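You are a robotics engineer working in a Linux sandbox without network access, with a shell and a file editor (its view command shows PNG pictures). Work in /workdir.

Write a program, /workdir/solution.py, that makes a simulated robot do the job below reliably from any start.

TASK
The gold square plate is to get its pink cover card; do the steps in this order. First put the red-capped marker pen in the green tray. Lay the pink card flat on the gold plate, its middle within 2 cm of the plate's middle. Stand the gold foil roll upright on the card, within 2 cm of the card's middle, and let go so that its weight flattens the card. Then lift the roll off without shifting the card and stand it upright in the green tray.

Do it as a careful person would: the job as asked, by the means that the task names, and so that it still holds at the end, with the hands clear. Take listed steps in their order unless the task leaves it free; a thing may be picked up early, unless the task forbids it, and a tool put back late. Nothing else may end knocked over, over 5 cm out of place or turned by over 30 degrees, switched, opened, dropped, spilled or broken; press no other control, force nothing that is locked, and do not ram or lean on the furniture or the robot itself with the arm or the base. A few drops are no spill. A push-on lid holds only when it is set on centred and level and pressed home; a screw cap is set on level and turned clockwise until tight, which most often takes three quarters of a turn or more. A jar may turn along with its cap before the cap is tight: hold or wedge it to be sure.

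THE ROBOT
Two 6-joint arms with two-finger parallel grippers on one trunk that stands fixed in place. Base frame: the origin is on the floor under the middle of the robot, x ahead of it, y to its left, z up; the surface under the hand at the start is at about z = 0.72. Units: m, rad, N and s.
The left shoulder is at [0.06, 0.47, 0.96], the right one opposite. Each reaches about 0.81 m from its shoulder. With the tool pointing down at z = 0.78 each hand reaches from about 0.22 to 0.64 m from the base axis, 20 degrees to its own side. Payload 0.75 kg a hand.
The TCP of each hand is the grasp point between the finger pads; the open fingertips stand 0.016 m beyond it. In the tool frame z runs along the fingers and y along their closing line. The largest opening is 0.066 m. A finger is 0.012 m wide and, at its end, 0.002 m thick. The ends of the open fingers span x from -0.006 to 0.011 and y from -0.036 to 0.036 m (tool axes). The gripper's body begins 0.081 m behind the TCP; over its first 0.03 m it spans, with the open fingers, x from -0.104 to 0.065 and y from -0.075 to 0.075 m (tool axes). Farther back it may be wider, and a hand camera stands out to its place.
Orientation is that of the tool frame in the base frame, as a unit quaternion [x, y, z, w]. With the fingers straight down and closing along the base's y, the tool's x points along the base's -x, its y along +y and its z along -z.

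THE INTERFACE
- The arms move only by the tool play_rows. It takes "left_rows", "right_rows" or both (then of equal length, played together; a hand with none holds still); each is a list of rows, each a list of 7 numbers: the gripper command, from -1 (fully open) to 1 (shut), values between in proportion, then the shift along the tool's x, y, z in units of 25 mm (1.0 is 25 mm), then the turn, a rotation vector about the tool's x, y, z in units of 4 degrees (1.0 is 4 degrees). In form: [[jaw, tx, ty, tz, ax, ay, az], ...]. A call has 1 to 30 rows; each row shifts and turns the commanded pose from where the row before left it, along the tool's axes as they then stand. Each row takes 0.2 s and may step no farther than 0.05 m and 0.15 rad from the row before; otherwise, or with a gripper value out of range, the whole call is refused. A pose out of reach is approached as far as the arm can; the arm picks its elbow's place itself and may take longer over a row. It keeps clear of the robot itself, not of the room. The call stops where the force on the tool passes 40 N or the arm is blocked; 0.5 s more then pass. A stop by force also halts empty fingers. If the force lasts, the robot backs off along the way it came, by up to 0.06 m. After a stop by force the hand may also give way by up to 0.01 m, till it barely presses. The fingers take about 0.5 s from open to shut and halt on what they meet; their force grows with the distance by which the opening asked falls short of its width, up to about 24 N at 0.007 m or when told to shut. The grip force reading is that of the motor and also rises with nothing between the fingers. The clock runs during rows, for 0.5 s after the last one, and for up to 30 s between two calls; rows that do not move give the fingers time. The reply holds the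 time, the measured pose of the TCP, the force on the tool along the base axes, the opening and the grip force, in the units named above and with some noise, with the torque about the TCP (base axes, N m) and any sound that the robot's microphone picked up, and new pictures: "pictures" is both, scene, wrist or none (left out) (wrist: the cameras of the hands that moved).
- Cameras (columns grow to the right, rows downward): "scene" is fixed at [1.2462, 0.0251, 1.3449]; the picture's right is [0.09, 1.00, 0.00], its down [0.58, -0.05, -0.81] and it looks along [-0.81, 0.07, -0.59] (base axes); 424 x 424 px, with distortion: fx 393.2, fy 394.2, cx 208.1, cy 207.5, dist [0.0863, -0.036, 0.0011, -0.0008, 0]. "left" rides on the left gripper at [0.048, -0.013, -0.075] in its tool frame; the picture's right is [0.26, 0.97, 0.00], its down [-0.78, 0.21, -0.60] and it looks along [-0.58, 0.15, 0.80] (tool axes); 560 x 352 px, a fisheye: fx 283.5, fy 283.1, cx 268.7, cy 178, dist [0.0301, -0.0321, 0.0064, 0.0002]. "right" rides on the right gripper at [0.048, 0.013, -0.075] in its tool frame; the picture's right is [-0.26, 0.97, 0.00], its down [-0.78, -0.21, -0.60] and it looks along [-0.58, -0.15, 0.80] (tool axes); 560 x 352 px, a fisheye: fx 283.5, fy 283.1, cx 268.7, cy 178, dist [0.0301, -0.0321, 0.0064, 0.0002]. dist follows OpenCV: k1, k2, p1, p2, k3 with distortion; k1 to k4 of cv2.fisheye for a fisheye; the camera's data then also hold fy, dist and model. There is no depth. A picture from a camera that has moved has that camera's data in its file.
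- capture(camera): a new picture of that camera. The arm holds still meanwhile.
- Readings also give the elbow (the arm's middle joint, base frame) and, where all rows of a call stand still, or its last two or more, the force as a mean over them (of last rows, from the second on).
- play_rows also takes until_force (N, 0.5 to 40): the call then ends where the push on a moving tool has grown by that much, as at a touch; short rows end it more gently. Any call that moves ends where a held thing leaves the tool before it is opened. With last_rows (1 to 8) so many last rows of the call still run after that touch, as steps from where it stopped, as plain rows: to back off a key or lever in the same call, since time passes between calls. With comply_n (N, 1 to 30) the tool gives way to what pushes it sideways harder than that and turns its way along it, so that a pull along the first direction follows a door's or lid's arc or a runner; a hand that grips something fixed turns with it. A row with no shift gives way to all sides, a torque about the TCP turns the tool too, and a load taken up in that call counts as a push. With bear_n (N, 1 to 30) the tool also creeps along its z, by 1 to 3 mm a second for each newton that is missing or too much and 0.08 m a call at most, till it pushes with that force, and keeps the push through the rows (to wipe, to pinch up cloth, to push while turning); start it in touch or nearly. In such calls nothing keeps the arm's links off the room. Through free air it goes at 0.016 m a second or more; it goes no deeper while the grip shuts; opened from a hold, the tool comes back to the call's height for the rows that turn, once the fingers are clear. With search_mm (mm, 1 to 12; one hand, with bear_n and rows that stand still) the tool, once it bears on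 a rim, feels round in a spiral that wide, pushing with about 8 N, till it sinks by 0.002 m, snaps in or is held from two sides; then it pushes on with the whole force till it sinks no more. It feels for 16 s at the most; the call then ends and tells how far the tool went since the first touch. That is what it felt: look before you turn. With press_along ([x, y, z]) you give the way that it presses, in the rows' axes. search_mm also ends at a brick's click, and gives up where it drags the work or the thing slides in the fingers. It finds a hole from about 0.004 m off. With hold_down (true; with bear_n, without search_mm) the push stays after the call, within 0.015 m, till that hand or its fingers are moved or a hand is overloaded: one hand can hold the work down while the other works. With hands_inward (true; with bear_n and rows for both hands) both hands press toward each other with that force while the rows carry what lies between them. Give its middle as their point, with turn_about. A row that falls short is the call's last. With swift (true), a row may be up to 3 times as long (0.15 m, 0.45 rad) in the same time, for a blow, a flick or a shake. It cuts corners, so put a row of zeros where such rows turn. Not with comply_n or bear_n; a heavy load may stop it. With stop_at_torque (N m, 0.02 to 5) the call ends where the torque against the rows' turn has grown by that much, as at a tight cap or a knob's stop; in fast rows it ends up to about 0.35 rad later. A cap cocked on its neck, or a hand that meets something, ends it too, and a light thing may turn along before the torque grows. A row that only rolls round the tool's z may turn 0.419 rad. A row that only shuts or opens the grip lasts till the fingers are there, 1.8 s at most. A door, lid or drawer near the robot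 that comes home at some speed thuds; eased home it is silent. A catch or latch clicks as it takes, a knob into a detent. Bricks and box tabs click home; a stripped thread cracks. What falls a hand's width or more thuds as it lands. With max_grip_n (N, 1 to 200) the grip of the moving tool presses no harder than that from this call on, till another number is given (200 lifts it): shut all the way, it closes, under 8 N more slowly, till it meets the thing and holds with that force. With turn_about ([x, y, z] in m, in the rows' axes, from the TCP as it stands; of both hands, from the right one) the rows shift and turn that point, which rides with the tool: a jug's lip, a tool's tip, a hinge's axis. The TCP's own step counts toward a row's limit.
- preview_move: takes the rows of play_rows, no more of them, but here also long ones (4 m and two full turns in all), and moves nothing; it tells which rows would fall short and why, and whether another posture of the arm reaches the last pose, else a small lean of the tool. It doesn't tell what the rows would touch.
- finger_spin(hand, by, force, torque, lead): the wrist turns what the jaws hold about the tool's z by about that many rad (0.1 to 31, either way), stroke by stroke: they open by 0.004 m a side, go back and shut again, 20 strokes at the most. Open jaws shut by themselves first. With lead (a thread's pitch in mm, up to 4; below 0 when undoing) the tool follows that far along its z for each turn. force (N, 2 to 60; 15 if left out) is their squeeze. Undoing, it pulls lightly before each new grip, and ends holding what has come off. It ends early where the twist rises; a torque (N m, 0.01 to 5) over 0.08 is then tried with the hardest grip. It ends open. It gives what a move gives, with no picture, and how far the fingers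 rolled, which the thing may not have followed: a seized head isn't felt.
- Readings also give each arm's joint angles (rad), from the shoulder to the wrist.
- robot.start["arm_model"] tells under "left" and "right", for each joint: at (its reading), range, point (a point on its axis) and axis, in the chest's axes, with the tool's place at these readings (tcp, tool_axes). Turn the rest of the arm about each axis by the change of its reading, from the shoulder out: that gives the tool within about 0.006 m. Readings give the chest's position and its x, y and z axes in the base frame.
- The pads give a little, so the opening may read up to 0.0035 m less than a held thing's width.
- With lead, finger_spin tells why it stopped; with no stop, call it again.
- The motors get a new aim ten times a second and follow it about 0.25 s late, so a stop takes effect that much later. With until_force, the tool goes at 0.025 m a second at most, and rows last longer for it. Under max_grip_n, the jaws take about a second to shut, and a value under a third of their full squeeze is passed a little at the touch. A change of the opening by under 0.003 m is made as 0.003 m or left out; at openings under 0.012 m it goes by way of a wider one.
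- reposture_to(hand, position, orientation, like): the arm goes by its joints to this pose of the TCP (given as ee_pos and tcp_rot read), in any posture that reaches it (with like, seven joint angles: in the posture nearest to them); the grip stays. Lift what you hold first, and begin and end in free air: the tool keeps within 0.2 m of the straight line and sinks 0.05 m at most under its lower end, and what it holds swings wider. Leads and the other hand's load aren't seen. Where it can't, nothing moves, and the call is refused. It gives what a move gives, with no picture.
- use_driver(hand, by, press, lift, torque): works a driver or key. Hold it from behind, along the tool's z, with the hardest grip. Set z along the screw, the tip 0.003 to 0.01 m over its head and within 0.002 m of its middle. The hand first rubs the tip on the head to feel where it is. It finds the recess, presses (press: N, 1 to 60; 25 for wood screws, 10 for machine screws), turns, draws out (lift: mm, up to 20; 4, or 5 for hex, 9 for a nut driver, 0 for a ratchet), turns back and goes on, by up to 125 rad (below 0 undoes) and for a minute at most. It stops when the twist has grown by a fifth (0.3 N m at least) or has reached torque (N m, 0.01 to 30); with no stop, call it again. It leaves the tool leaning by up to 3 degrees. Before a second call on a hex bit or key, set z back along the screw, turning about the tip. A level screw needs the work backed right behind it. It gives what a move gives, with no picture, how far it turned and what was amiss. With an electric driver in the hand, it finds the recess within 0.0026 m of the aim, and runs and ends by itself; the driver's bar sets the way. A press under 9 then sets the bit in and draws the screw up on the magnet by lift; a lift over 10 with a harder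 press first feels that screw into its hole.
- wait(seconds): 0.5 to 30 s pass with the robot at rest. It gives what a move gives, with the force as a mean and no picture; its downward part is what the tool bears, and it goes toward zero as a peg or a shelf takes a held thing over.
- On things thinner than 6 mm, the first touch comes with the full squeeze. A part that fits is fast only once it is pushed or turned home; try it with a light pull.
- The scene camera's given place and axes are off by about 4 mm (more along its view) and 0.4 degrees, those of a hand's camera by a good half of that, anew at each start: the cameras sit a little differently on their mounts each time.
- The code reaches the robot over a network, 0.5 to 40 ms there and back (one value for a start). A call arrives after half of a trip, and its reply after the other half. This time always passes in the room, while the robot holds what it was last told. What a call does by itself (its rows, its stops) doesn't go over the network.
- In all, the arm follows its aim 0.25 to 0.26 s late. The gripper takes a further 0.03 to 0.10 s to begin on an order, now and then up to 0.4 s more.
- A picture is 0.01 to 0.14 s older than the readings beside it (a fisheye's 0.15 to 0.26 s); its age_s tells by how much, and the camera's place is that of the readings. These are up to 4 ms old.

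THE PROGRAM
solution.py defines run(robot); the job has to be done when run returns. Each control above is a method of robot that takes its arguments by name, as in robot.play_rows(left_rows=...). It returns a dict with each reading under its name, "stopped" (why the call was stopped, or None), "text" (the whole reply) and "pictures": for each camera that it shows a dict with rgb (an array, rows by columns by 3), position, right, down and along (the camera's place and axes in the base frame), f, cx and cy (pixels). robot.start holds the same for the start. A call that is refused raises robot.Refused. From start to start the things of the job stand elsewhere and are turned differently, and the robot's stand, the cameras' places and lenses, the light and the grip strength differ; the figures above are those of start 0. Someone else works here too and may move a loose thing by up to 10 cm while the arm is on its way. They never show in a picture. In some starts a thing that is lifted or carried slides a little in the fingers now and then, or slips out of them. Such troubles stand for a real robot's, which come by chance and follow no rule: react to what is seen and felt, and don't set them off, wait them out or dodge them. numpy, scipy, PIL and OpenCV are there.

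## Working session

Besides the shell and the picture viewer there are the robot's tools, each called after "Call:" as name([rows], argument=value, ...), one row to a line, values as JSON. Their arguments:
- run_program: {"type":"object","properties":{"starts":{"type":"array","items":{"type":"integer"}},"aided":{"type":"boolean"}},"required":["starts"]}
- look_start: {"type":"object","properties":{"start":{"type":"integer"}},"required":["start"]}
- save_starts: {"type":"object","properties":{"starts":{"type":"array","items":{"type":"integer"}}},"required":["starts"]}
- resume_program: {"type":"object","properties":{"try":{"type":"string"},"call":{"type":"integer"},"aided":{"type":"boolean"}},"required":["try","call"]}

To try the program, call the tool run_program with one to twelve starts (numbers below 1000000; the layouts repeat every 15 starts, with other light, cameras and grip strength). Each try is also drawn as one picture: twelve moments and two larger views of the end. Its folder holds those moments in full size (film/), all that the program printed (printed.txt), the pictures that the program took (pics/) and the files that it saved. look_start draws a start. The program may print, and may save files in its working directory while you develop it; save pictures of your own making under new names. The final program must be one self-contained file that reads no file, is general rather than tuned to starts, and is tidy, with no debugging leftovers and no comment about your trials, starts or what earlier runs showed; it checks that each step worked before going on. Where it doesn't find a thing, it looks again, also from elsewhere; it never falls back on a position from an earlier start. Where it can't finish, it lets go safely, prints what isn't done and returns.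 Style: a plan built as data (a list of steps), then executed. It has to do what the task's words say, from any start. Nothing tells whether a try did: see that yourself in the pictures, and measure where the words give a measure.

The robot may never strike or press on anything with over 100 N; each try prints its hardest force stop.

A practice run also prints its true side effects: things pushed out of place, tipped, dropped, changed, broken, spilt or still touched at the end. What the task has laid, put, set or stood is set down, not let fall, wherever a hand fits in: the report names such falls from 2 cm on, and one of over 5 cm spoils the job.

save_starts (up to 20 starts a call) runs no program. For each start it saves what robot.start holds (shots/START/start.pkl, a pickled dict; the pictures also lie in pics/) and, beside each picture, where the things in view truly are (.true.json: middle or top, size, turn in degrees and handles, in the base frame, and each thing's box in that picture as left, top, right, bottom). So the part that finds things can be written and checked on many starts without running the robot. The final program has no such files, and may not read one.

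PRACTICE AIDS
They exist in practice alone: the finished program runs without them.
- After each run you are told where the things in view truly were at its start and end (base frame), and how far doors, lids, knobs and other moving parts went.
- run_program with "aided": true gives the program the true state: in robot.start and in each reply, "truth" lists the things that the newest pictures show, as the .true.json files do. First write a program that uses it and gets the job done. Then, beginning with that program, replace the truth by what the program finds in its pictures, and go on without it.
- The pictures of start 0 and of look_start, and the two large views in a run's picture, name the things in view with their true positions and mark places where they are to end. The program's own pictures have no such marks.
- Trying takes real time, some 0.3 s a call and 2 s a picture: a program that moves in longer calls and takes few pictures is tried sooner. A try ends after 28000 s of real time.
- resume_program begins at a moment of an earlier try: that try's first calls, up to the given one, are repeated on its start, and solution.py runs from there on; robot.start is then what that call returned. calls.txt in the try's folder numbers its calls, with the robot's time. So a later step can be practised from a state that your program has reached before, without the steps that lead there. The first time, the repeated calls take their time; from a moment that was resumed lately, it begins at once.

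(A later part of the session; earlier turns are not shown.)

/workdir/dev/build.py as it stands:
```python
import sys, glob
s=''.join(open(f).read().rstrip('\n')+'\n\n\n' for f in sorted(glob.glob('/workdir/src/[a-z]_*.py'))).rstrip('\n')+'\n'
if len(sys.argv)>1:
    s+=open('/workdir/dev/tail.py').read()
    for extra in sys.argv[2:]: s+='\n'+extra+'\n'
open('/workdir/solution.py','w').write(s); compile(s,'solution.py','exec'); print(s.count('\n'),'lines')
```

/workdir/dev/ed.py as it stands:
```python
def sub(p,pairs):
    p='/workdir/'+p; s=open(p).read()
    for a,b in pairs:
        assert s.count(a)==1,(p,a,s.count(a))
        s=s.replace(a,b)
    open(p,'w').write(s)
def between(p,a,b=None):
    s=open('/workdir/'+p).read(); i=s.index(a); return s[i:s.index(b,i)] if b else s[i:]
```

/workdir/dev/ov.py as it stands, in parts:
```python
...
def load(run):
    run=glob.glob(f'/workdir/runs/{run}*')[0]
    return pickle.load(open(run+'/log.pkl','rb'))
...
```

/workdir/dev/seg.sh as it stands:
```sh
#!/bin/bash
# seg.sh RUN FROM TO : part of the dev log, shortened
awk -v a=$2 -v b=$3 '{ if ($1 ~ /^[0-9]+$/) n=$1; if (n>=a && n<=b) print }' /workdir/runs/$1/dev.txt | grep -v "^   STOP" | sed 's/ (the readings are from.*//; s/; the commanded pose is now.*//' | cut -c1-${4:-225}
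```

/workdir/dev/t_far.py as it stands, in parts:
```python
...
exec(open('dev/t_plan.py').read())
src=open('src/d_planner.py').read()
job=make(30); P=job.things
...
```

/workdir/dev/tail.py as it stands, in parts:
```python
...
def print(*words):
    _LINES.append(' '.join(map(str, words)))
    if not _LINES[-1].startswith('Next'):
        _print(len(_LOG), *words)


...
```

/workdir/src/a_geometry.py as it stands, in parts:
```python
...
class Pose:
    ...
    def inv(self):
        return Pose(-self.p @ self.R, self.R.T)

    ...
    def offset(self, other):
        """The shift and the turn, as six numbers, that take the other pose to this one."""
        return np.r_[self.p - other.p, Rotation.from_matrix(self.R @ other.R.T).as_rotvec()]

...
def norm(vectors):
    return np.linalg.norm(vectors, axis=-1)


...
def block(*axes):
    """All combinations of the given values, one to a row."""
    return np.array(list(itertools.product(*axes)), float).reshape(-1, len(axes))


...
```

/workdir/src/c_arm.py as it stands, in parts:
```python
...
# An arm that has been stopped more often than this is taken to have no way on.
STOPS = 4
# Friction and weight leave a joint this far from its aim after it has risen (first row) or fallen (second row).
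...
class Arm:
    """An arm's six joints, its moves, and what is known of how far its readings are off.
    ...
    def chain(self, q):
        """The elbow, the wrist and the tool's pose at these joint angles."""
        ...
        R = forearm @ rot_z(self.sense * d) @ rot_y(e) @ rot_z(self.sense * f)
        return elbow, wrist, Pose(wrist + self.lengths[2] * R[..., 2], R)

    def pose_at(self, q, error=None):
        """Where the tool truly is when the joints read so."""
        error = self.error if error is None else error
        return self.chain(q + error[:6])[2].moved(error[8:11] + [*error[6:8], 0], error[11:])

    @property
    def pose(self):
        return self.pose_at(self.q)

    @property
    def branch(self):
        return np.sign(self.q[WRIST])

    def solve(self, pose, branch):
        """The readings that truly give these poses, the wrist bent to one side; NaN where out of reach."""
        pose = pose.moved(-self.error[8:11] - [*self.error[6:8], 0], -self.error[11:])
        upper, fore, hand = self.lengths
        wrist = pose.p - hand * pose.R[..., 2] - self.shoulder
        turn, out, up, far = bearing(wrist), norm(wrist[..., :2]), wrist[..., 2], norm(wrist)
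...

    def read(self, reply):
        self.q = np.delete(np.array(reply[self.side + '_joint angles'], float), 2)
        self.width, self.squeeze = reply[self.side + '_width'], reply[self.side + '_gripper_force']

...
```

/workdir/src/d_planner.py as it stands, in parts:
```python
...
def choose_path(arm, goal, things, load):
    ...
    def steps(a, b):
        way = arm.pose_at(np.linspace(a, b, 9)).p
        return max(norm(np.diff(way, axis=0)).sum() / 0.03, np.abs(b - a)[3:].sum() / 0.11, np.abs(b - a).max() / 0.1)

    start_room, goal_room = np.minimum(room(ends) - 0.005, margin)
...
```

```bash
cd /workdir && dev/seg.sh 041_start306 108 145 230; echo; dev/seg.sh 041_start307 48 75 230; python3 - <<'E'
import pickle
for run,a,b in (('041_start306',118,136),('041_start307',54,64)):
    L=pickle.load(open(f'/workdir/runs/{run}/log.pkl','rb'))['log']
    for i in range(a,b):
        l=L[i-1]; r=l['reply']
        if l['name']!='capture': print(i,l['name'],len(l['kw'].get('right_rows',[])),r['right_ee_pos'],r['right_ft_force'],r['right_joint angles'])
E
python3 dev/mid.py runs/041*
```

```text
  109 164.7 look 0.5s tray[513,-309,738] card[525,65,730] roll[528,62,773] plate[524,63,725] pen[496,-307,733] | right off [-11.2   1.8   0. ] [-1.9 -0.6  2. ] loc [-1.5 -0.6 -0.2]
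  113 169.3 move right to [524.  59. 794.] err [-0.6 -0.5 -4.5] [-0.4  0.2  0.2] w 65.8/0.0 play [-4.  3. 24. 11.]
  115 169.3 look 0.5s tray[513,-309,738] card[525,65,730] roll[527,63,773] plate[524,63,725] pen[496,-307,733] | right off [-10.7   1.8  -0.6] [-2.1 -0.8  1.7] loc [-1.5 -0.7 -0.7]
  119 172.9 move right to [524.  60. 794.] err [-0.5 -0.8 -4.2] [-0.4  0.3  0.1] w 65.8/0.0 play [-4.  3. 24. 11.]
  120 174.4 jaw 0 -> 53.8/25.7
  121 176.0 move right to [523.  59. 815.] err [ 0.6  0.5 -0.1] [ 0.1 -0.1 -0.1] w 53.8/25.7 play [13.  2. 58. 15.]
  123 176.0 look 0.7s tray[513,-309,738] card[525,65,730] roll![528,63,796] plate[524,63,725] pen[496,-307,733] | right off [-10.6   2.3  -1.1] [-1.9 -1.   1.6] loc [-1.5 -0.1 -1.2] | slid [0.4 0.1 0.8] [-0.   1.4 -0.1]
  125 178.6 travel 0.0s right to [ 523. -360.  809.] dip 35 err [  1.5 418.7  10.8] [ 0.2  0.9 95.8] q [0.93, 1.02, 0.99, -1.0, 0.4, 1.26] w 53.8
the right arm stopped: stopped in row 4 (right hand): the force on the tool passed its limit at 40 N
  127 180.7 travel 0.0s right to [ 523. -360.  809.] dip 35 err [  3.2 416.1  12. ] [ 0.2  0.6 94.7] q [0.93, 1.02, 0.99, -1.02, 0.42, 1.3] w 53.8
the right arm stopped: stopped in row 4 (right hand): the force on the tool passed its limit at 40 N
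  129 182.9 travel 0.0s right to [ 523. -360.  809.] dip 35 err [  5.4 409.3   9.1] [ 0.   1.1 93.2] q [0.93, 1.02, 1.0, -1.04, 0.44, 1.32] w 53.8
the right arm stopped: stopped in row 5 (right hand): the force on the tool passed its limit at 40 N
  131 185.0 travel 0.0s right to [ 523. -360.  809.] dip 35 err [  9.4 395.1   3.9] [ 0.5  2.  90.1] q [0.92, 1.01, 1.03, -1.05, 0.47, 1.37] w 53.8
the right arm stopped: stopped in row 5 (right hand): the force on the tool passed its limit at 40 N
  132 189.9 travel 0.0s right to [434. -60. 805.] dip 35 err [-0.9  1.5  2.6] [ 0.6 -0.2 -0. ] q [1.08, 0.77, 1.58, -1.37, 0.83, 2.16] w 53.8
  134 189.9 look 1.3s tray[511,-309,738] card[524,70,730] roll![440,-56,789] plate[524,63,725] pen[494,-314,733] | right off [-8.1  5.7  0.7] [-1.5 -2.1  2.6] loc [-0.9  1.  -1.7] | slid [0.3 0.1 1.2] [-0.3  2.3  0.1]
  135 192.8 move right to [433. -60. 792.] err [-0.5  0.9  0.1] [ 0.2 -0.2 -0. ] w 53.8/26.1 play [10.  3. 57. 15.]
  136 194.7 move right to [433. -60. 776.] err [0.5 0.5 1.4] [-0.2 -0.1  0.3] w 53.8/26.4 play [10.  3. 57. 15.]
  138 199.4 move right to [391. -59. 825.] err [-0.1  0.  -8.1] [-0.6 -0.1  0.3] w 65.8/0.1 play [ 2.  1. 36. 11.]
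  140 199.4 look 0.4s tray[512,-310,738] card[526,71,730] roll[440,-60,761] plate[525,64,725] pen[496,-310,733] | right off [-9.   4.4  2. ] [-1.5 -1.3  2.5] loc [-1.8  0.4 -0.4]
  142 211.3 travel 0.0s right to [ 310. -470. 1000.] dip 90 err [-1.7 -1.   3.6] [-0.6 -0.5 -0.2] q [-0.01, -0.33, 2.09, 0.04, 1.37, 0.01] w 65.8
  143 211.3 look 0.1s tray[513,-309,738] card[525,67,730] roll[442,-64,762] plate[525,64,725] pen[496,-307,733]
Next: stand the roll in the tray
  144 217.5 travel 0.0s right to [451. -89. 860.] dip 70 err [ 1.4 -2.1 -5. ] [-0.7  0.2 -0. ] q [0.63, 0.74, 1.17, 0.4, 1.16, -1.41] w 65.8

   49  69.9 move right to [482.  33. 740.] err [-0.5  0.4 -1.2] [0.  0.2 0.2] w 40.4/0.0 play [-2. -6. 24.  3.]
   51  69.9 look 0.3s tray[628,-124,738] card[604,320,804] roll[604,320,762] plate[626,96,725] pen[485,36,729] | right off [-4.3 -2.8  2.6] [ 3.1  2.6 -1.9] loc [-0.1 -0.6 -0.1]
   52  71.2 move right to [484.  36. 740.] err [ 0.5 -0.7 -0.3] [0.1 0.1 0. ] w 40.4/0.1 play [-2. -6. 24.  3.]
   53  73.4 jaw 0 -> 15.6/28.8
   55  75.7 move right to [486.  36. 765.] err [-1.9 -2.6 -7.2] [-0.7  0.6 -0.1] w 15.6/28.9 play [ 6. -4. 42.  5.]
   57  75.7 look 0.8s tray[628,-125,738] card[604,320,804] roll[604,320,762] plate[627,97,725] pen![483,34,745] | right off [-6.  -2.1  1.2] [ 3.1  3.  -1.7] loc [-0.8 -0.3 -0.9] | slid [ 0.4 -0.7  0.2] [0.7 3.7 1.4]
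   59  79.0 travel 0.0s right to [ 612. -157.  769.] dip 63 err [-104.6  182.3   32.5] [-0.4  0.  21.6] q [0.86, 1.09, 0.71, -0.12, 0.9, 0.1] w 15.6
the right arm stopped: stopped in row 6 (right hand): the force on the tool passed its limit at 40 N
   60  85.0 travel 0.0s right to [ 601. -134.  769.] dip 61 err [-2.  -0.7 -1.1] [-0.2 -0.4  0.2] q [0.49, 1.01, 1.0, 0.31, 0.74, -1.25] w 15.6
   62  85.0 look 0.8s tray[628,-125,738] card[604,320,804] roll[604,320,762] plate[626,96,725] pen![603,-133,758] | right off [-1.4 -2.9  6.2] [ 4.   1.1 -2.5] loc [-0.3  0.2 -0.1] | slid [ 0.4 -0.9  0.6] [0.9 4.1 1.5]
   66  89.4 move right to [ 600. -135.  756.] err [ 0.5  1.2 -0.6] [ 0.3  0.1 -0.1] w 15.6/28.8 play [ 7.  4. 51. 16.]
   67  91.2 move right to [ 600. -135.  743.] err [0.  1.3 2.5] [-0.   0.1  0. ] w 15.6/28.7 play [ 7.  4. 51. 16.]
   68  93.1 jaw 28 -> 27.8/0.1
   69  96.0 move right to [ 591. -151.  808.] err [ -5.8  -1.2 -19.2] [-0.7  1.3  0.1] w 27.9/0.1 play [ 3.  1. 35.  7.]
   71  96.0 look 0.3s tray[623,-127,738] card[604,320,804] roll[604,320,762] plate[627,96,725] pen[598,-146,733] | right off [-0.2 -2.1  6.1] [ 4.   1.2 -2.6] loc [ 0.3  0.2 -0.2]
   72 102.9 travel 0.0s right to [ 310. -470. 1000.] dip 90 err [ 0.5 -1.8  5.1] [-0.5 -0.8 -0.1] q [0.04, -0.33, 2.1, -0.09, 1.37, 0.03] w 27.9
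   74 104.0 look 0.1s tray[624,-126,738] card[604,320,804] roll[604,320,762] plate[626,97,725] pen[598,-146,733]
Next: lay the card on the plate
118 play_rows 1 [0.5334, 0.0579, 0.7892] [6.6, 10.5, -8.2] [0.93, 1.084, 0.0, 0.974, -1.075, 0.374, 1.339]
119 play_rows 1 [0.5334, 0.0582, 0.7901] [10.7, 16.5, -12.9] [0.93, 1.082, 0.0, 0.974, -1.072, 0.374, 1.335]
120 play_rows 4 [0.5334, 0.0581, 0.7902] [11.8, 15.7, -6.6] [0.93, 1.082, 0.0, 0.974, -1.072, 0.375, 1.337]
121 play_rows 5 [0.5339, 0.0587, 0.8156] [14.2, 20.8, -14.8] [0.93, 1.033, 0.0, 0.984, -0.991, 0.394, 1.25]
124 play_rows 29 [0.5345, 0.0573, 0.8206] [-0.9, 0.1, -1.7] [0.93, 1.023, 0.0, 0.988, -0.991, 0.403, 1.257]
125 reposture_to 0 [0.5349, 0.057, 0.8209] [0.8, 0.4, -2.1] [0.93, 1.023, 0.0, 0.988, -0.997, 0.405, 1.26]
126 play_rows 29 [0.5364, 0.054, 0.821] [-2.6, -2.1, 1.1] [0.93, 1.021, 0.0, 0.991, -1.011, 0.417, 1.286]
127 reposture_to 0 [0.5371, 0.0539, 0.8218] [3.5, 5.3, -4.5] [0.93, 1.021, 0.0, 0.991, -1.023, 0.417, 1.297]
128 play_rows 29 [0.5387, 0.0469, 0.8185] [-6.9, -9.1, -0.4] [0.927, 1.019, 0.0, 1.002, -1.025, 0.438, 1.311]
129 reposture_to 0 [0.5391, 0.0475, 0.8196] [4.7, 8.3, -4.7] [0.927, 1.019, 0.0, 1.002, -1.04, 0.436, 1.325]
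130 play_rows 28 [0.5426, 0.0327, 0.8129] [-8.8, -11.1, 1.1] [0.918, 1.011, 0.0, 1.028, -1.047, 0.466, 1.368]
131 reposture_to 0 [0.5427, 0.0332, 0.8133] [2.3, 1.9, -4.5] [0.918, 1.011, 0.0, 1.028, -1.054, 0.466, 1.372]
132 play_rows 21 [0.4422, -0.0617, 0.8069] [1.7, 2.4, 2.0] [1.08, 0.771, 0.0, 1.58, -1.368, 0.829, 2.164]
135 play_rows 4 [0.4412, -0.0646, 0.7919] [-6.4, -13.5, 4.9] [1.08, 0.805, 0.0, 1.571, -1.368, 0.834, 2.175]
54 play_rows 5 [0.4874, 0.0362, 0.7475] [20.2, 25.3, -10.5] [0.894, 1.194, 0.0, 0.653, -0.101, 0.922, 0.077]
55 play_rows 1 [0.4883, 0.0363, 0.7544] [-0.1, -0.9, -10.1] [0.894, 1.183, 0.0, 0.651, -0.106, 0.934, 0.077]
58 play_rows 17 [0.5138, 0.0281, 0.7994] [-4.8, -4.2, -0.8] [0.86, 1.089, 0.0, 0.71, -0.126, 0.887, 0.103]
59 reposture_to 0 [0.5129, 0.0282, 0.8001] [-6.6, -7.1, 1.1] [0.86, 1.089, 0.0, 0.707, -0.124, 0.895, 0.098]
60 play_rows 27 [0.6011, -0.1316, 0.7634] [5.9, 3.8, 5.0] [0.494, 1.011, 0.0, 0.997, 0.314, 0.742, -1.251]
63 play_rows 4 [0.5975, -0.1333, 0.7433] [-25.6, -11.7, 4.3] [0.49, 1.051, 0.0, 0.983, 0.328, 0.744, -1.258]
041_start300 110 roll-card 5.0 card-plate 7.1 card shift after 1.0
041_start301 118 roll-card 1.1 card-plate 5.1 card shift after 1.2
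041_start302 95 roll-card 3.8 card-plate 0.8 card shift after 0.3
041_start303 146 roll-card 0.5 card-plate 1.8 card shift after 0.2
041_start304 130 roll-card 3.1 card-plate 5.7 card shift after 0.0
041_start305 132 roll-card 0.7 card-plate 3.5 card shift after 0.1
041_start306 100 roll-card 7.4 card-plate 3.0 card shift after 0.5
041_start307 138 roll-card 2.7 card-plate 4.1 card shift after 0.4
041_start308 128 roll-card 2.5 card-plate 3.8 card shift after 0.6
041_start309 100 roll-card 1.7 card-plate 1.5 card shift after 0.3
041_start310 95 roll-card 6.3 card-plate 3.8 card shift after 1.1
041_start311 135 roll-card 4.1 card-plate 1.8 card shift after 0.4
```

```bash
cd /workdir && cat > dev/t_fric.py <<'E'
exec(open('/workdir/dev/ov.py').read().split("if __name__")[0])
np.set_printoptions(precision=2)
def jac(arm,q):
    p=arm.chain(q)[2]
    return np.array([arm.chain(q+1e-5*e)[2].offset(p) for e in np.eye(6)]).T/1e-5
S=block(*[(-1,1)]*6)
def phantom(arm,q,tau):
    Ji=np.linalg.inv(jac(arm,q)).T[:3]
    return norm((S*tau)@Ji.T).max(), norm((Ji*tau).T)
if __name__=='__main__':
  for run in sys.argv[1:]:
    D=load(os.path.basename(run)); rb=types.SimpleNamespace(start=D['start'])
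    for side in ('left','right'):
        arm=Arm(rb,side); T=[];Q=[];stops=[]
        for i,l in enumerate(D['log'],1):
            r=l['reply']
            if side+'_rows' in l['kw']:
                q=np.delete(np.array(r[side+'_joint angles']),2)
                T.append(jac(arm,q).T@np.r_[r[side+'_ft_force'],r[side+'_moment']]); Q.append(q)
                if r['stopped'] and 'force' in r['stopped']: stops.append(q)
        T=np.array(T); tau=np.percentile(np.abs(T),95,axis=0)
        if len(T)<12: continue
        ph=np.array([phantom(arm,q,tau)[0] for q in Q])
        print(run[-12:],side[0],len(T),'tau',tau,'max phantom %.0f'%ph.max(),Q[ph.argmax()],[(round(phantom(arm,q,tau)[0]),phantom(arm,q,tau)[1].round().tolist()) for q in stops[:1]])
E
python3 dev/t_fric.py runs/041* runs/038* runs/033*
```

```text
041_start300 l 55 tau [3.83 3.94 4.82 1.31 4.36 0.1 ] max phantom 73 [ 0.76  1.01  1.04 -0.94  0.56  1.23] []
041_start300 r 41 tau [2.19 4.6  5.15 0.53 3.73 0.11] max phantom 90 [ 0.67  1.05  0.9  -0.46  0.71 -2.17] []
041_start301 l 69 tau [1.95 4.08 5.59 0.73 4.44 0.11] max phantom 105 [0.98 1.14 0.83 0.23 0.6  2.75] []
041_start302 l 43 tau [3.28 3.64 5.33 1.03 3.69 0.08] max phantom 73 [ 0.95  0.96  1.05 -0.35  0.66  0.57] []
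041_start302 r 29 tau [1.31 3.5  5.93 0.46 4.65 0.09] max phantom 91 [0.36 1.   0.94 0.21 1.09 2.03] []
041_start303 l 63 tau [1.09 5.2  5.74 0.59 4.01 0.09] max phantom 99 [ 0.74  0.96  0.9   0.21  1.23 -1.7 ] []
041_start303 r 40 tau [1.4  4.54 6.08 0.56 4.44 0.1 ] max phantom 97 [ 0.5   1.05  0.93  0.3   0.83 -0.83] []
041_start304 l 48 tau [3.18 4.58 5.79 0.97 4.7  0.12] max phantom 99 [ 0.71  1.09  0.9  -0.43  1.06  1.4 ] []
041_start304 r 34 tau [1.84 3.87 6.82 0.66 5.02 0.09] max phantom 104 [ 0.91  1.06  0.93  0.08  0.93 -0.47] []
041_start305 l 64 tau [1.45 4.34 5.57 0.99 3.92 0.09] max phantom 77 [ 0.82  1.01  1.07  0.13  0.71 -1.96] []
041_start305 r 36 tau [1.55 3.43 5.76 0.39 4.27 0.13] max phantom 86 [ 0.92  1.07  0.95 -0.3   0.78  0.5 ] []
041_start306 l 35 tau [2.72 4.71 4.05 1.04 3.24 0.11] max phantom 65 [ 0.32  1.01  1.07  0.87  0.5  -1.19] []
041_start306 r 54 tau [2.16 4.96 5.86 0.83 4.7  0.11] max phantom 92 [ 0.93  1.08  0.97 -1.07  0.37  1.33] [(91, [4.0, 23.0, 50.0, 8.0, 14.0, 1.0])]
041_start307 l 66 tau [2.64 5.18 5.61 0.85 4.04 0.09] max phantom 94 [0.76 1.01 0.93 0.2  0.97 1.37] []
041_start307 r 42 tau [2.57 4.62 6.96 0.8  5.63 0.08] max phantom 184 [ 0.89  1.22  0.64 -0.11  0.89  0.08] [(157, [4.0, 31.0, 90.0, 1.0, 38.0, 0.0])]
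041_start308 l 64 tau [3.71 4.34 6.08 1.12 4.43 0.08] max phantom 95 [ 0.82  1.06  0.96  0.55  0.46 -0.76] []
041_start308 r 18 tau [1.35 2.45 5.47 0.41 4.12 0.11] max phantom 71 [ 1.03  1.02  1.04 -0.28  0.72 -2.47] []
041_start309 l 63 tau [2.41 4.23 6.31 1.26 4.55 0.11] max phantom 113 [0.73 1.15 0.84 0.33 0.66 2.39] []
041_start310 l 44 tau [2.53 6.12 6.11 0.65 4.06 0.08] max phantom 89 [ 0.37  1.07  1.02 -1.14  0.49  1.5 ] []
041_start310 r 29 tau [1.66 3.99 5.93 0.62 4.84 0.09] max phantom 100 [ 0.43  1.07  0.89  0.03  0.97 -0.37] []
041_start311 l 72 tau [2.36 4.82 5.12 1.2  3.59 0.08] max phantom 71 [ 0.99  0.88  1.1  -0.2   1.28  2.06] []
041_start311 r 31 tau [1.52 2.87 5.02 0.59 3.68 0.07] max phantom 64 [ 1.08  0.89  1.07 -0.51  0.82  1.05] []
038_start240 l 74 tau [2.99 4.86 4.53 1.24 4.04 0.11] max phantom 78 [ 0.52  1.03  1.    0.75  0.56 -1.13] []
038_start240 r 43 tau [2.25 3.42 5.13 0.67 4.37 0.11] max phantom 97 [0.56 1.12 0.82 0.09 0.73 0.28] []
038_start241 l 79 tau [ 2.11 13.6   6.36  1.84  3.59  0.22] max phantom 120 [ 0.7   0.98  1.07 -0.69  0.76 -1.8 ] []
038_start241 r 35 tau [1.61 4.   5.51 0.41 4.43 0.09] max phantom 97 [ 1.    1.06  0.87  0.3   0.85 -1.08] []
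038_start242 l 47 tau [2.52 4.23 4.91 1.25 3.75 0.13] max phantom 72 [ 0.55  0.92  1.06  0.52  0.68 -0.96] []
038_start242 r 49 tau [1.41 4.55 6.27 0.62 4.82 0.08] max phantom 104 [ 0.76  1.06  0.91 -0.16  1.06  2.52] []
038_start243 l 76 tau [2.67 5.77 5.63 1.05 4.36 0.11] max phantom 105 [0.5  1.11 0.87 0.68 0.98 0.53] []
038_start243 r 61 tau [1.55 5.46 6.94 0.49 4.77 0.1 ] max phantom 13431 [ 0.61  1.23  0.2  -0.1   1.45  2.44] []
038_start244 l 52 tau [2.54 5.32 5.27 0.85 3.95 0.1 ] max phantom 80 [ 0.63  1.02  1.    1.12  0.61 -1.44] []
038_start244 r 33 tau [2.21 4.21 5.91 0.66 4.1  0.08] max phantom 81 [ 0.91  1.02  1.02 -0.89  0.62  1.29] []
038_start245 l 16 tau [0.81 4.93 5.18 0.49 3.59 0.07] max phantom 66 [ 0.62  0.88  1.18  0.28  0.83 -1.99] []
038_start246 l 45 tau [2.31 5.08 5.33 0.91 3.83 0.08] max phantom 81 [ 0.49  1.    1.03 -0.39  0.49  0.62] []
038_start246 r 274 tau [1.58 3.76 5.   0.73 3.52 0.1 ] max phantom 167 [ 0.64  1.12  0.54 -0.29  1.95 -0.58] []
038_start247 l 83 tau [2.53 4.17 5.98 0.87 4.44 0.09] max phantom 113 [0.6  0.98 0.8  0.28 1.49 0.77] []
038_start247 r 41 tau [2.36 4.15 6.51 1.03 4.72 0.12] max phantom 111 [ 0.95  1.11  0.86 -0.17  0.78  0.2 ] []
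033_start203 l 67 tau [3.71 6.36 6.43 1.09 4.94 0.09] max phantom 111 [ 0.97  1.06  0.93 -0.35  1.14 -1.46] []
033_start203 r 61 tau [2.87 4.42 5.83 0.96 4.42 0.1 ] max phantom 87 [ 1.    1.04  1.   -0.27  0.73 -2.5 ] []
033_start209 l 213 tau [1.41 2.26 4.54 0.78 2.98 0.1 ] max phantom 39 [-0.18  0.94  1.43 -0.86  1.89 -2.11] [(28, [5.0, 8.0, 17.0, 1.0, 11.0, 0.0])]
033_start212 l 125 tau [2.83 4.16 5.69 1.02 3.95 0.11] max phantom 225 [ 0.68  1.07  0.48 -0.12  1.61 -0.9 ] []
033_start212 r 34 tau [0.96 4.72 5.98 0.32 4.83 0.09] max phantom 89 [0.32 0.96 1.01 0.16 0.98 2.54] []
033_start214 l 75 tau [2.75 5.21 5.92 0.93 4.66 0.12] max phantom 244 [ 0.4   1.12  0.49  0.38  1.07 -0.7 ] []
033_start214 r 40 tau [2.44 4.47 6.27 0.73 4.18 0.11] max phantom 83 [ 0.91  1.01  1.04 -0.88  0.63  1.28] []
033_start215 l 57 tau [1.47 4.79 5.73 1.   3.64 0.1 ] max phantom 85 [ 0.92  1.01  0.99 -0.29  0.72 -1.56] []
033_start215 r 34 tau [1.49 3.9  5.41 0.49 4.14 0.09] max phantom 79 [ 0.89  1.04  1.   -0.28  0.75  0.47] []
033_start216 l 45 tau [2.42 5.75 4.65 1.02 3.32 0.1 ] max phantom 79 [ 0.37  1.01  1.    0.45  0.52 -0.64] []
033_start216 r 32 tau [1.2  4.88 6.46 0.58 4.77 0.08] max phantom 90 [ 0.87  0.98  1.05  0.04  1.1  -0.3 ] []
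```

```bash
cd /workdir && cat > /tmp/f2.py <<'E'
exec(open('/workdir/dev/t_fric.py').read().split("if __name__=='__main__':\n  for")[0])
D=load('041_start306'); rb=types.SimpleNamespace(start=D['start']); side='right'; arm=Arm(rb,side)
for i,l in enumerate(D['log'],1):
    r=l['reply']
    if side+'_rows' in l['kw'] and i>100:
        q=np.delete(np.array(r[side+'_joint angles']),2); J=jac(arm,q); F=np.array(r[side+'_ft_force']); M=np.array(r[side+'_moment'])
        print(i,F,M,J[:3].T@F,J[3:].T@M)
E
python3 /tmp/f2.py
```

```text
101 [-11.8  -9.    2.7] [-0.17  0.19 -0.29] [-1.8  -0.47  3.66  0.5   2.48  0.  ] [-0.29  0.25  0.25  0.13  0.36  0.08]
102 [ -6.9 -10.9   7.2] [-0.16 -0.09 -0.35] [-1.18 -3.07  0.97  0.11  1.21  0.  ] [-0.35  0.08  0.08  0.07  0.39  0.06]
107 [-11.8 -14.    7.5] [-0.23 -0.17 -0.29] [-0.22 -2.47  2.1   0.27  1.33  0.  ] [-0.29  0.09  0.09 -0.07  0.4  -0.06]
110 [-11.1 -16.7   9.1] [ 0.21 -0.05  0.33] [-2.09 -3.07  1.36  0.05  1.92  0.  ] [ 0.33 -0.2  -0.2  -0.08 -0.39 -0.06]
111 [ 8.5 14.6 -6.2] [-0.19  0.06 -0.35] [ 2.45  1.54 -1.75 -0.09 -1.82  0.  ] [-0.35  0.19  0.19  0.11  0.39  0.09]
112 [ 5.9  9.6 -7. ] [-0.28 -0.07 -0.27] [ 1.44  3.03 -0.    0.1  -1.05  0.  ] [-0.27  0.18  0.18 -0.07  0.39 -0.07]
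113 [ 11.4  16.8 -11.5] [0.11 0.07 0.03] [ 1.96  4.67 -0.48  0.07 -1.8   0.  ] [ 0.03 -0.05 -0.05  0.09 -0.1   0.09]
116 [ 3.1  3.  -4.2] [0.16 0.09 0.21] [-0.22  2.25  0.64  0.09 -0.16  0.  ] [ 0.21 -0.07 -0.07  0.05 -0.27  0.03]
117 [ 0.3  2.4 -6. ] [ 0.05 -0.04  0.15] [ 0.98  3.88  1.93  0.32 -0.15  0.  ] [ 0.15 -0.06 -0.06 -0.07 -0.15 -0.07]
118 [ 6.6 10.5 -8.2] [-0.26  0.05 -0.36] [ 1.49  3.68  0.2   0.13 -1.11  0.  ] [-0.36  0.24  0.24  0.07  0.44  0.05]
119 [ 10.7  16.5 -12.9] [ 0.03 -0.06  0.1 ] [ 2.17  5.79  0.28  0.19 -1.71  0.  ] [ 0.1  -0.06 -0.06 -0.07 -0.09 -0.06]
120 [11.8 15.7 -6.6] [0.37 0.1  0.26] [ 1.21  1.34 -2.33 -0.22 -1.78  0.  ] [ 0.26 -0.24 -0.24  0.15 -0.44  0.15]
121 [ 14.2  20.8 -14.8] [ 0.22 -0.03  0.32] [ 2.36  6.83 -0.01  0.2  -2.14  0.  ] [ 0.32 -0.19 -0.19 -0.04 -0.39 -0.05]
124 [-0.9  0.1 -1.7] [-0.04 -0.05  0.08] [0.52 1.26 0.83 0.15 0.03 0.  ] [ 0.08  0.    0.   -0.09 -0.04 -0.1 ]
126 [-2.6 -2.1  1.1] [-0.17  0.13 -0.36] [ 0.36 -0.33  0.33  0.06  0.18  0.  ] [-0.36  0.21  0.21  0.16  0.39  0.14]
128 [-6.9 -9.1 -0.4] [-0.28 -0.08 -0.29] [-0.79  1.9   3.01  0.39  1.35  0.  ] [-0.29  0.18  0.18 -0.08  0.4  -0.06]
130 [ -8.8 -11.1   1.1] [-0.29 -0.09 -0.25] [-0.93  1.32  3.18  0.43  1.62  0.  ] [-0.25  0.18  0.18 -0.11  0.38 -0.09]
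132 [1.7 2.4 2. ] [ 0.01  0.09 -0.14] [ 0.22 -1.53 -1.53 -0.51 -0.14  0.  ] [-0.14  0.03  0.03  0.16  0.05  0.09]
135 [ -6.4 -13.5   4.9] [0.24 0.34 0.2 ] [-2.55 -0.11  3.61  1.05  2.35  0.  ] [ 0.2  -0.05 -0.05  0.14 -0.44  0.07]
136 [ -8.3 -12.4   5.8] [-0.16 -0.05 -0.36] [-1.38 -0.4   3.45  1.06  2.08  0.  ] [-0.36  0.12  0.12  0.19  0.35  0.08]
137 [ -7.  -11.    5.2] [-0.21 -0.24 -0.23] [-1.38 -0.42  2.98  0.9   1.87  0.  ] [-0.23  0.07  0.07 -0.04  0.39 -0.03]
138 [ 7.5 13.2 -9.7] [0.21 0.13 0.36] [ 1.43  2.74 -2.45 -0.69 -2.64  0.  ] [ 0.36 -0.14 -0.14 -0.12 -0.42 -0.05]
141 [13.1  7.1 -3.6] [ 0.16 -0.31  0.22] [ 1.49  0.76 -3.9  -0.29 -3.01  0.  ] [ 0.22 -0.35 -0.35 -0.1  -0.4  -0.04]
142 [14.2  1.4  1.5] [-0.15 -0.38  0.  ] [ 0.29  0.27 -4.09  0.33 -2.83  0.  ] [ 0.   -0.38 -0.38 -0.14 -0.38 -0.02]
144 [-11.5  -9.2   3.3] [-0.27  0.24  0.17] [ 0.72 -0.33  3.16 -0.23  2.85  0.  ] [ 0.17  0.35  0.35 -0.13  0.38 -0.04]
149 [3.9 2.1 5.7] [-0.28  0.23  0.18] [-0.72 -3.73 -3.05  0.4  -0.94  0.  ] [ 0.18  0.35  0.35 -0.15  0.38 -0.05]
152 [-15.6 -12.2   6.4] [-0.28  0.22  0.2 ] [ 1.66 -0.05  4.61 -0.21  3.81  0.  ] [ 0.2   0.35  0.35 -0.16  0.37 -0.07]
153 [-17.2 -14.5   4.3] [ 0.19 -0.36 -0.16] [ 1.48  1.56  6.02 -0.53  4.3   0.  ] [-0.16 -0.4  -0.4   0.   -0.44 -0.01]
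156 [-5.6 -4.  -1.7] [ 0.1   0.05 -0.1 ] [ 0.75  2.16  2.71 -0.26  1.37  0.  ] [-0.1  -0.02 -0.02  0.14 -0.04  0.1 ]
157 [ 4.8  3.1 -1.9] [-0.24  0.26  0.17] [-0.78  0.07 -1.27 -0.03 -1.11  0.  ] [ 0.17  0.35  0.35 -0.1   0.38 -0.03]
158 [-2.3 -2.5 -0.4] [ 0.07 -0.26 -0.09] [-0.02  0.81  1.2  -0.21  0.63  0.  ] [-0.09 -0.24 -0.24 -0.06 -0.28 -0.02]
159 [  6.6   4.8 -12.7] [ 0.23 -0.14 -0.11] [-0.85  5.85  1.24 -0.65 -1.48  0.  ] [-0.11 -0.25 -0.25  0.13 -0.26  0.02]
162 [ 0.9 -0.3  3.8] [-0.03  0.4   0.21] [-0.24 -1.95 -1.33  0.22 -0.18  0.  ] [ 0.21  0.4   0.4  -0.12  0.43 -0.04]
165 [ 2.4 -0.5  4.2] [0.21 0.38 0.04] [-0.5  -2.39 -1.95  0.24 -0.49  0.  ] [0.04 0.36 0.36 0.17 0.4  0.11]
166 [-2.1 -0.9  2.1] [ 0.04 -0.29 -0.2 ] [-0.2  -0.66  0.26 -0.07  0.38  0.  ] [-0.2  -0.29 -0.29  0.13 -0.33  0.09]
167 [1.6 0.  5.8] [0.05 0.5  0.23] [-0.17 -3.06 -2.05  0.36 -0.29  0.  ] [ 0.23  0.49  0.49 -0.08  0.55 -0.03]
168 [ 0.  -0.6  5.3] [0.   0.36 0.25] [-0.28 -2.53 -1.31  0.2  -0.01  0.  ] [ 0.25  0.36  0.36 -0.14  0.42 -0.11]
169 [ 2.2  0.4 -8.7] [ 0.02 -0.36 -0.14] [-0.02  3.82  1.55 -0.39 -0.45  0.  ] [-0.14 -0.36 -0.36  0.08 -0.38  0.  ]
172 [13.1  0.9  1.9] [ 0.09 -0.07  0.  ] [ 0.17  0.11 -3.94  0.24 -2.62  0.  ] [-0.   -0.07 -0.07  0.09 -0.07 -0.  ]
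173 [14.3  0.7  3.1] [ 0.1  -0.03  0.01] [ 0.12 -0.14 -4.6   0.21 -2.86  0.  ] [ 0.01 -0.03 -0.03  0.1  -0.03 -0.01]
```

```bash
cd /workdir && cat > /tmp/f3.py <<'E'
exec(open('/workdir/dev/t_fric.py').read().split("if __name__=='__main__':\n  for")[0])
rows=[]
for run in sorted(glob.glob('/workdir/runs/041*')+glob.glob('/workdir/runs/038*')+glob.glob('/workdir/runs/029*')):
  if not os.path.exists(run+'/log.pkl'): continue
  D=load(os.path.basename(run)); rb=types.SimpleNamespace(start=D['start']); L=D['log']
  for side in ('left','right'):
    arm=Arm(rb,side)
    for i,l in enumerate(L,1):
      r=l['reply']
      if side+'_rows' in l['kw'] and len(l['kw'][side+'_rows'])>14 and i>1:
        p=L[i-2]['reply']; q=np.delete(np.array(p[side+'_joint angles']),2) if side+'_joint angles' in p else None
        j=i-2
        while side+'_joint angles' not in L[j]['reply'] and j>0: j-=1
        p=L[j]['reply']
        if side+'_joint angles' not in p: continue
        q=np.delete(np.array(p[side+'_joint angles']),2); J=jac(arm,q)[:3]
        ph=norm((S*[1,2.5,2.5,.15,.4,.1])@np.linalg.pinv(J.T).T).max()
        rows.append((ph,norm(np.array(p[side+'_ft_force'])),p[side+'_width'],bool(r['stopped'] and 'force' in r['stopped']),run[-12:],i,q))
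rows.sort(key=lambda r:-r[0]); print(len(rows))
for r in rows[:14]: print('%.0f %.0f %.3f'%r[:3],*r[3:])
print()
for r in [r for r in rows if 0.05<r[2]<0.057][:22]: print('%.0f %.0f %.3f'%r[:3],*r[3:])
E
python3 /tmp/f3.py
```

```text
485
26 28 0.054 False 041_start300 169 [ 0.8   1.07  1.03 -1.47 -0.38  1.29]
22 29 0.054 True 041_start306 124 [ 0.93  1.03  0.98 -0.99  0.39  1.25]
22 2 0.054 True 041_start306 126 [ 0.93  1.02  0.99 -1.    0.41  1.26]
22 8 0.054 True 041_start306 128 [ 0.93  1.02  0.99 -1.02  0.42  1.3 ]
21 11 0.054 True 041_start306 130 [ 0.93  1.02  1.   -1.04  0.44  1.32]
21 5 0.054 False 041_start306 132 [ 0.92  1.01  1.03 -1.05  0.47  1.37]
21 10 0.002 False 041_start310 52 [ 0.25  0.89  1.65  0.13 -0.85  1.51]
20 30 0.055 False 041_start310 83 [ 0.37  1.02  1.04 -1.08  0.5   1.43]
20 17 0.001 False 038_start247 131 [ 0.46  0.72  1.7   0.29 -0.87  1.2 ]
20 23 0.066 False 041_start300 179 [ 0.23  0.86  1.42 -1.26 -0.56  0.95]
20 16 0.001 False 041_start307 96 [ 0.48  0.72  1.71  0.33 -0.88  1.18]
19 28 0.054 False 038_start244 119 [ 0.07  1.03  1.03  1.18  0.59 -1.51]
19 16 0.066 False 041_start300 150 [ 0.66  0.58  1.55 -1.   -0.29  0.79]
19 27 0.054 False 041_start304 118 [ 0.07  1.03  1.01  1.15  0.61 -1.48]

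26 28 0.054 False 041_start300 169 [ 0.8   1.07  1.03 -1.47 -0.38  1.29]
22 29 0.054 True 041_start306 124 [ 0.93  1.03  0.98 -0.99  0.39  1.25]
22 2 0.054 True 041_start306 126 [ 0.93  1.02  0.99 -1.    0.41  1.26]
22 8 0.054 True 041_start306 128 [ 0.93  1.02  0.99 -1.02  0.42  1.3 ]
21 11 0.054 True 041_start306 130 [ 0.93  1.02  1.   -1.04  0.44  1.32]
21 5 0.054 False 041_start306 132 [ 0.92  1.01  1.03 -1.05  0.47  1.37]
20 30 0.055 False 041_start310 83 [ 0.37  1.02  1.04 -1.08  0.5   1.43]
19 28 0.054 False 038_start244 119 [ 0.07  1.03  1.03  1.18  0.59 -1.51]
19 27 0.054 False 041_start304 118 [ 0.07  1.03  1.01  1.15  0.61 -1.48]
19 29 0.054 False 041_start307 155 [ 0.71  0.96  1.02 -0.8   0.52  1.03]
19 17 0.055 False 038_start247 193 [ 0.7   0.96  1.03 -0.77  0.51  0.99]
18 22 0.054 False 041_start306 88 [ 0.32  0.96  1.08  0.81  0.54 -1.13]
17 26 0.054 False 038_start244 150 [ 0.9   0.97  1.02 -0.84  0.65  1.23]
17 20 0.055 False 038_start246 496 [ 0.49  0.96  1.04 -0.36  0.54  0.58]
17 29 0.054 False 041_start304 148 [ 0.91  0.96  1.03 -0.84  0.65  1.23]
16 27 0.055 False 041_start307 190 [ 1.03  0.89  1.25 -1.07  0.69  1.54]
16 21 0.055 False 029_start117 117 [ 0.91  0.9   1.18  0.98  0.74 -1.43]
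16 29 0.055 False 041_start300 98 [ 0.42  0.95  1.09 -0.95  0.8   1.48]
15 22 0.054 False 041_start310 142 [ 0.76  0.87  1.21  0.69  0.69 -1.27]
15 25 0.055 False 038_start247 226 [ 1.06  0.93  1.15 -1.03  0.85  1.63]
15 12 0.055 False 041_start303 193 [ 1.03  0.89  1.11 -0.49  0.73  0.95]
15 17 0.054 False 038_start241 176 [ 0.78  0.62  1.83  1.75 -0.86 -0.95]
```

```bash
cd /workdir && python3 - <<'E'
exec(open('dev/ed.py').read())
sub('src/d_planner.py',[('''        way = arm.pose_at(np.linspace(a, b, 9)).p
        return max(norm(np.diff(way, axis=0)).sum() / 0.03, np.abs(b - a)[3:].sum() / 0.11, np.abs(b - a).max() / 0.1)
''','''        way = norm(np.diff(arm.pose_at(np.linspace(a, b, 9)).p, axis=0)).sum()
        return arm.caution * max(way / 0.03, np.abs(b - a)[3:].sum() / 0.11, np.abs(b - a).max() / 0.1)
''')])
sub('src/c_arm.py',[('''    def read(self, reply):''','''    @property
    def caution(self):
        """How many times slower the arm travels for having been stopped."""
        return min(1 + len(self.stopped_at), 3)

    def read(self, reply):'''),('STOPS = 4','STOPS = 6')])
E
python3 dev/build.py dev "$(python3 dev/seed.py 041_start306 100 3)"
```

```text
1786 lines
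```

Call:
resume_program(try="041_start306", call=100)

```text
start 306: the program ran to its end; ended at 218 s after 39 calls; force stops 1, the hardest at 40 N; side effects: none; picture: runs/042_start306/film.png
truly, at the start (base frame, m): marker pen middle [0.408, -0.048, 0.729], turned -113.0 degrees; tray middle [0.518, -0.307, 0.737], turned -97.0 degrees; lot card middle [0.67, 0.182, 0.804], turned -66.0 degrees; blanking plate middle [0.531, 0.067, 0.724], turned -131.0 degrees; foil roll middle [0.67, 0.182, 0.761], turned -66.0 degrees
truly, at the end (base frame, m): marker pen middle [0.499, -0.304, 0.733], turned -112.0 degrees; tray middle [0.518, -0.307, 0.737], turned -97.0 degrees; lot card middle [0.532, 0.07, 0.73], turned -76.0 degrees; blanking plate middle [0.531, 0.067, 0.724], turned -131.0 degrees; foil roll middle [0.535, -0.362, 0.765], turned 160.0 degrees
21    STOP 21 stopped in row 4 (right hand): the force on the tool passed its limit at 40 N (the readings are from after the stop); the commanded pose is now the measured one
22 the right arm stopped: stopped in row 4 (right hand): the force on the tool passed its limit at 40 N (the readings are from after the stop); the commanded pose is now the measured one
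37 The job is done.
```

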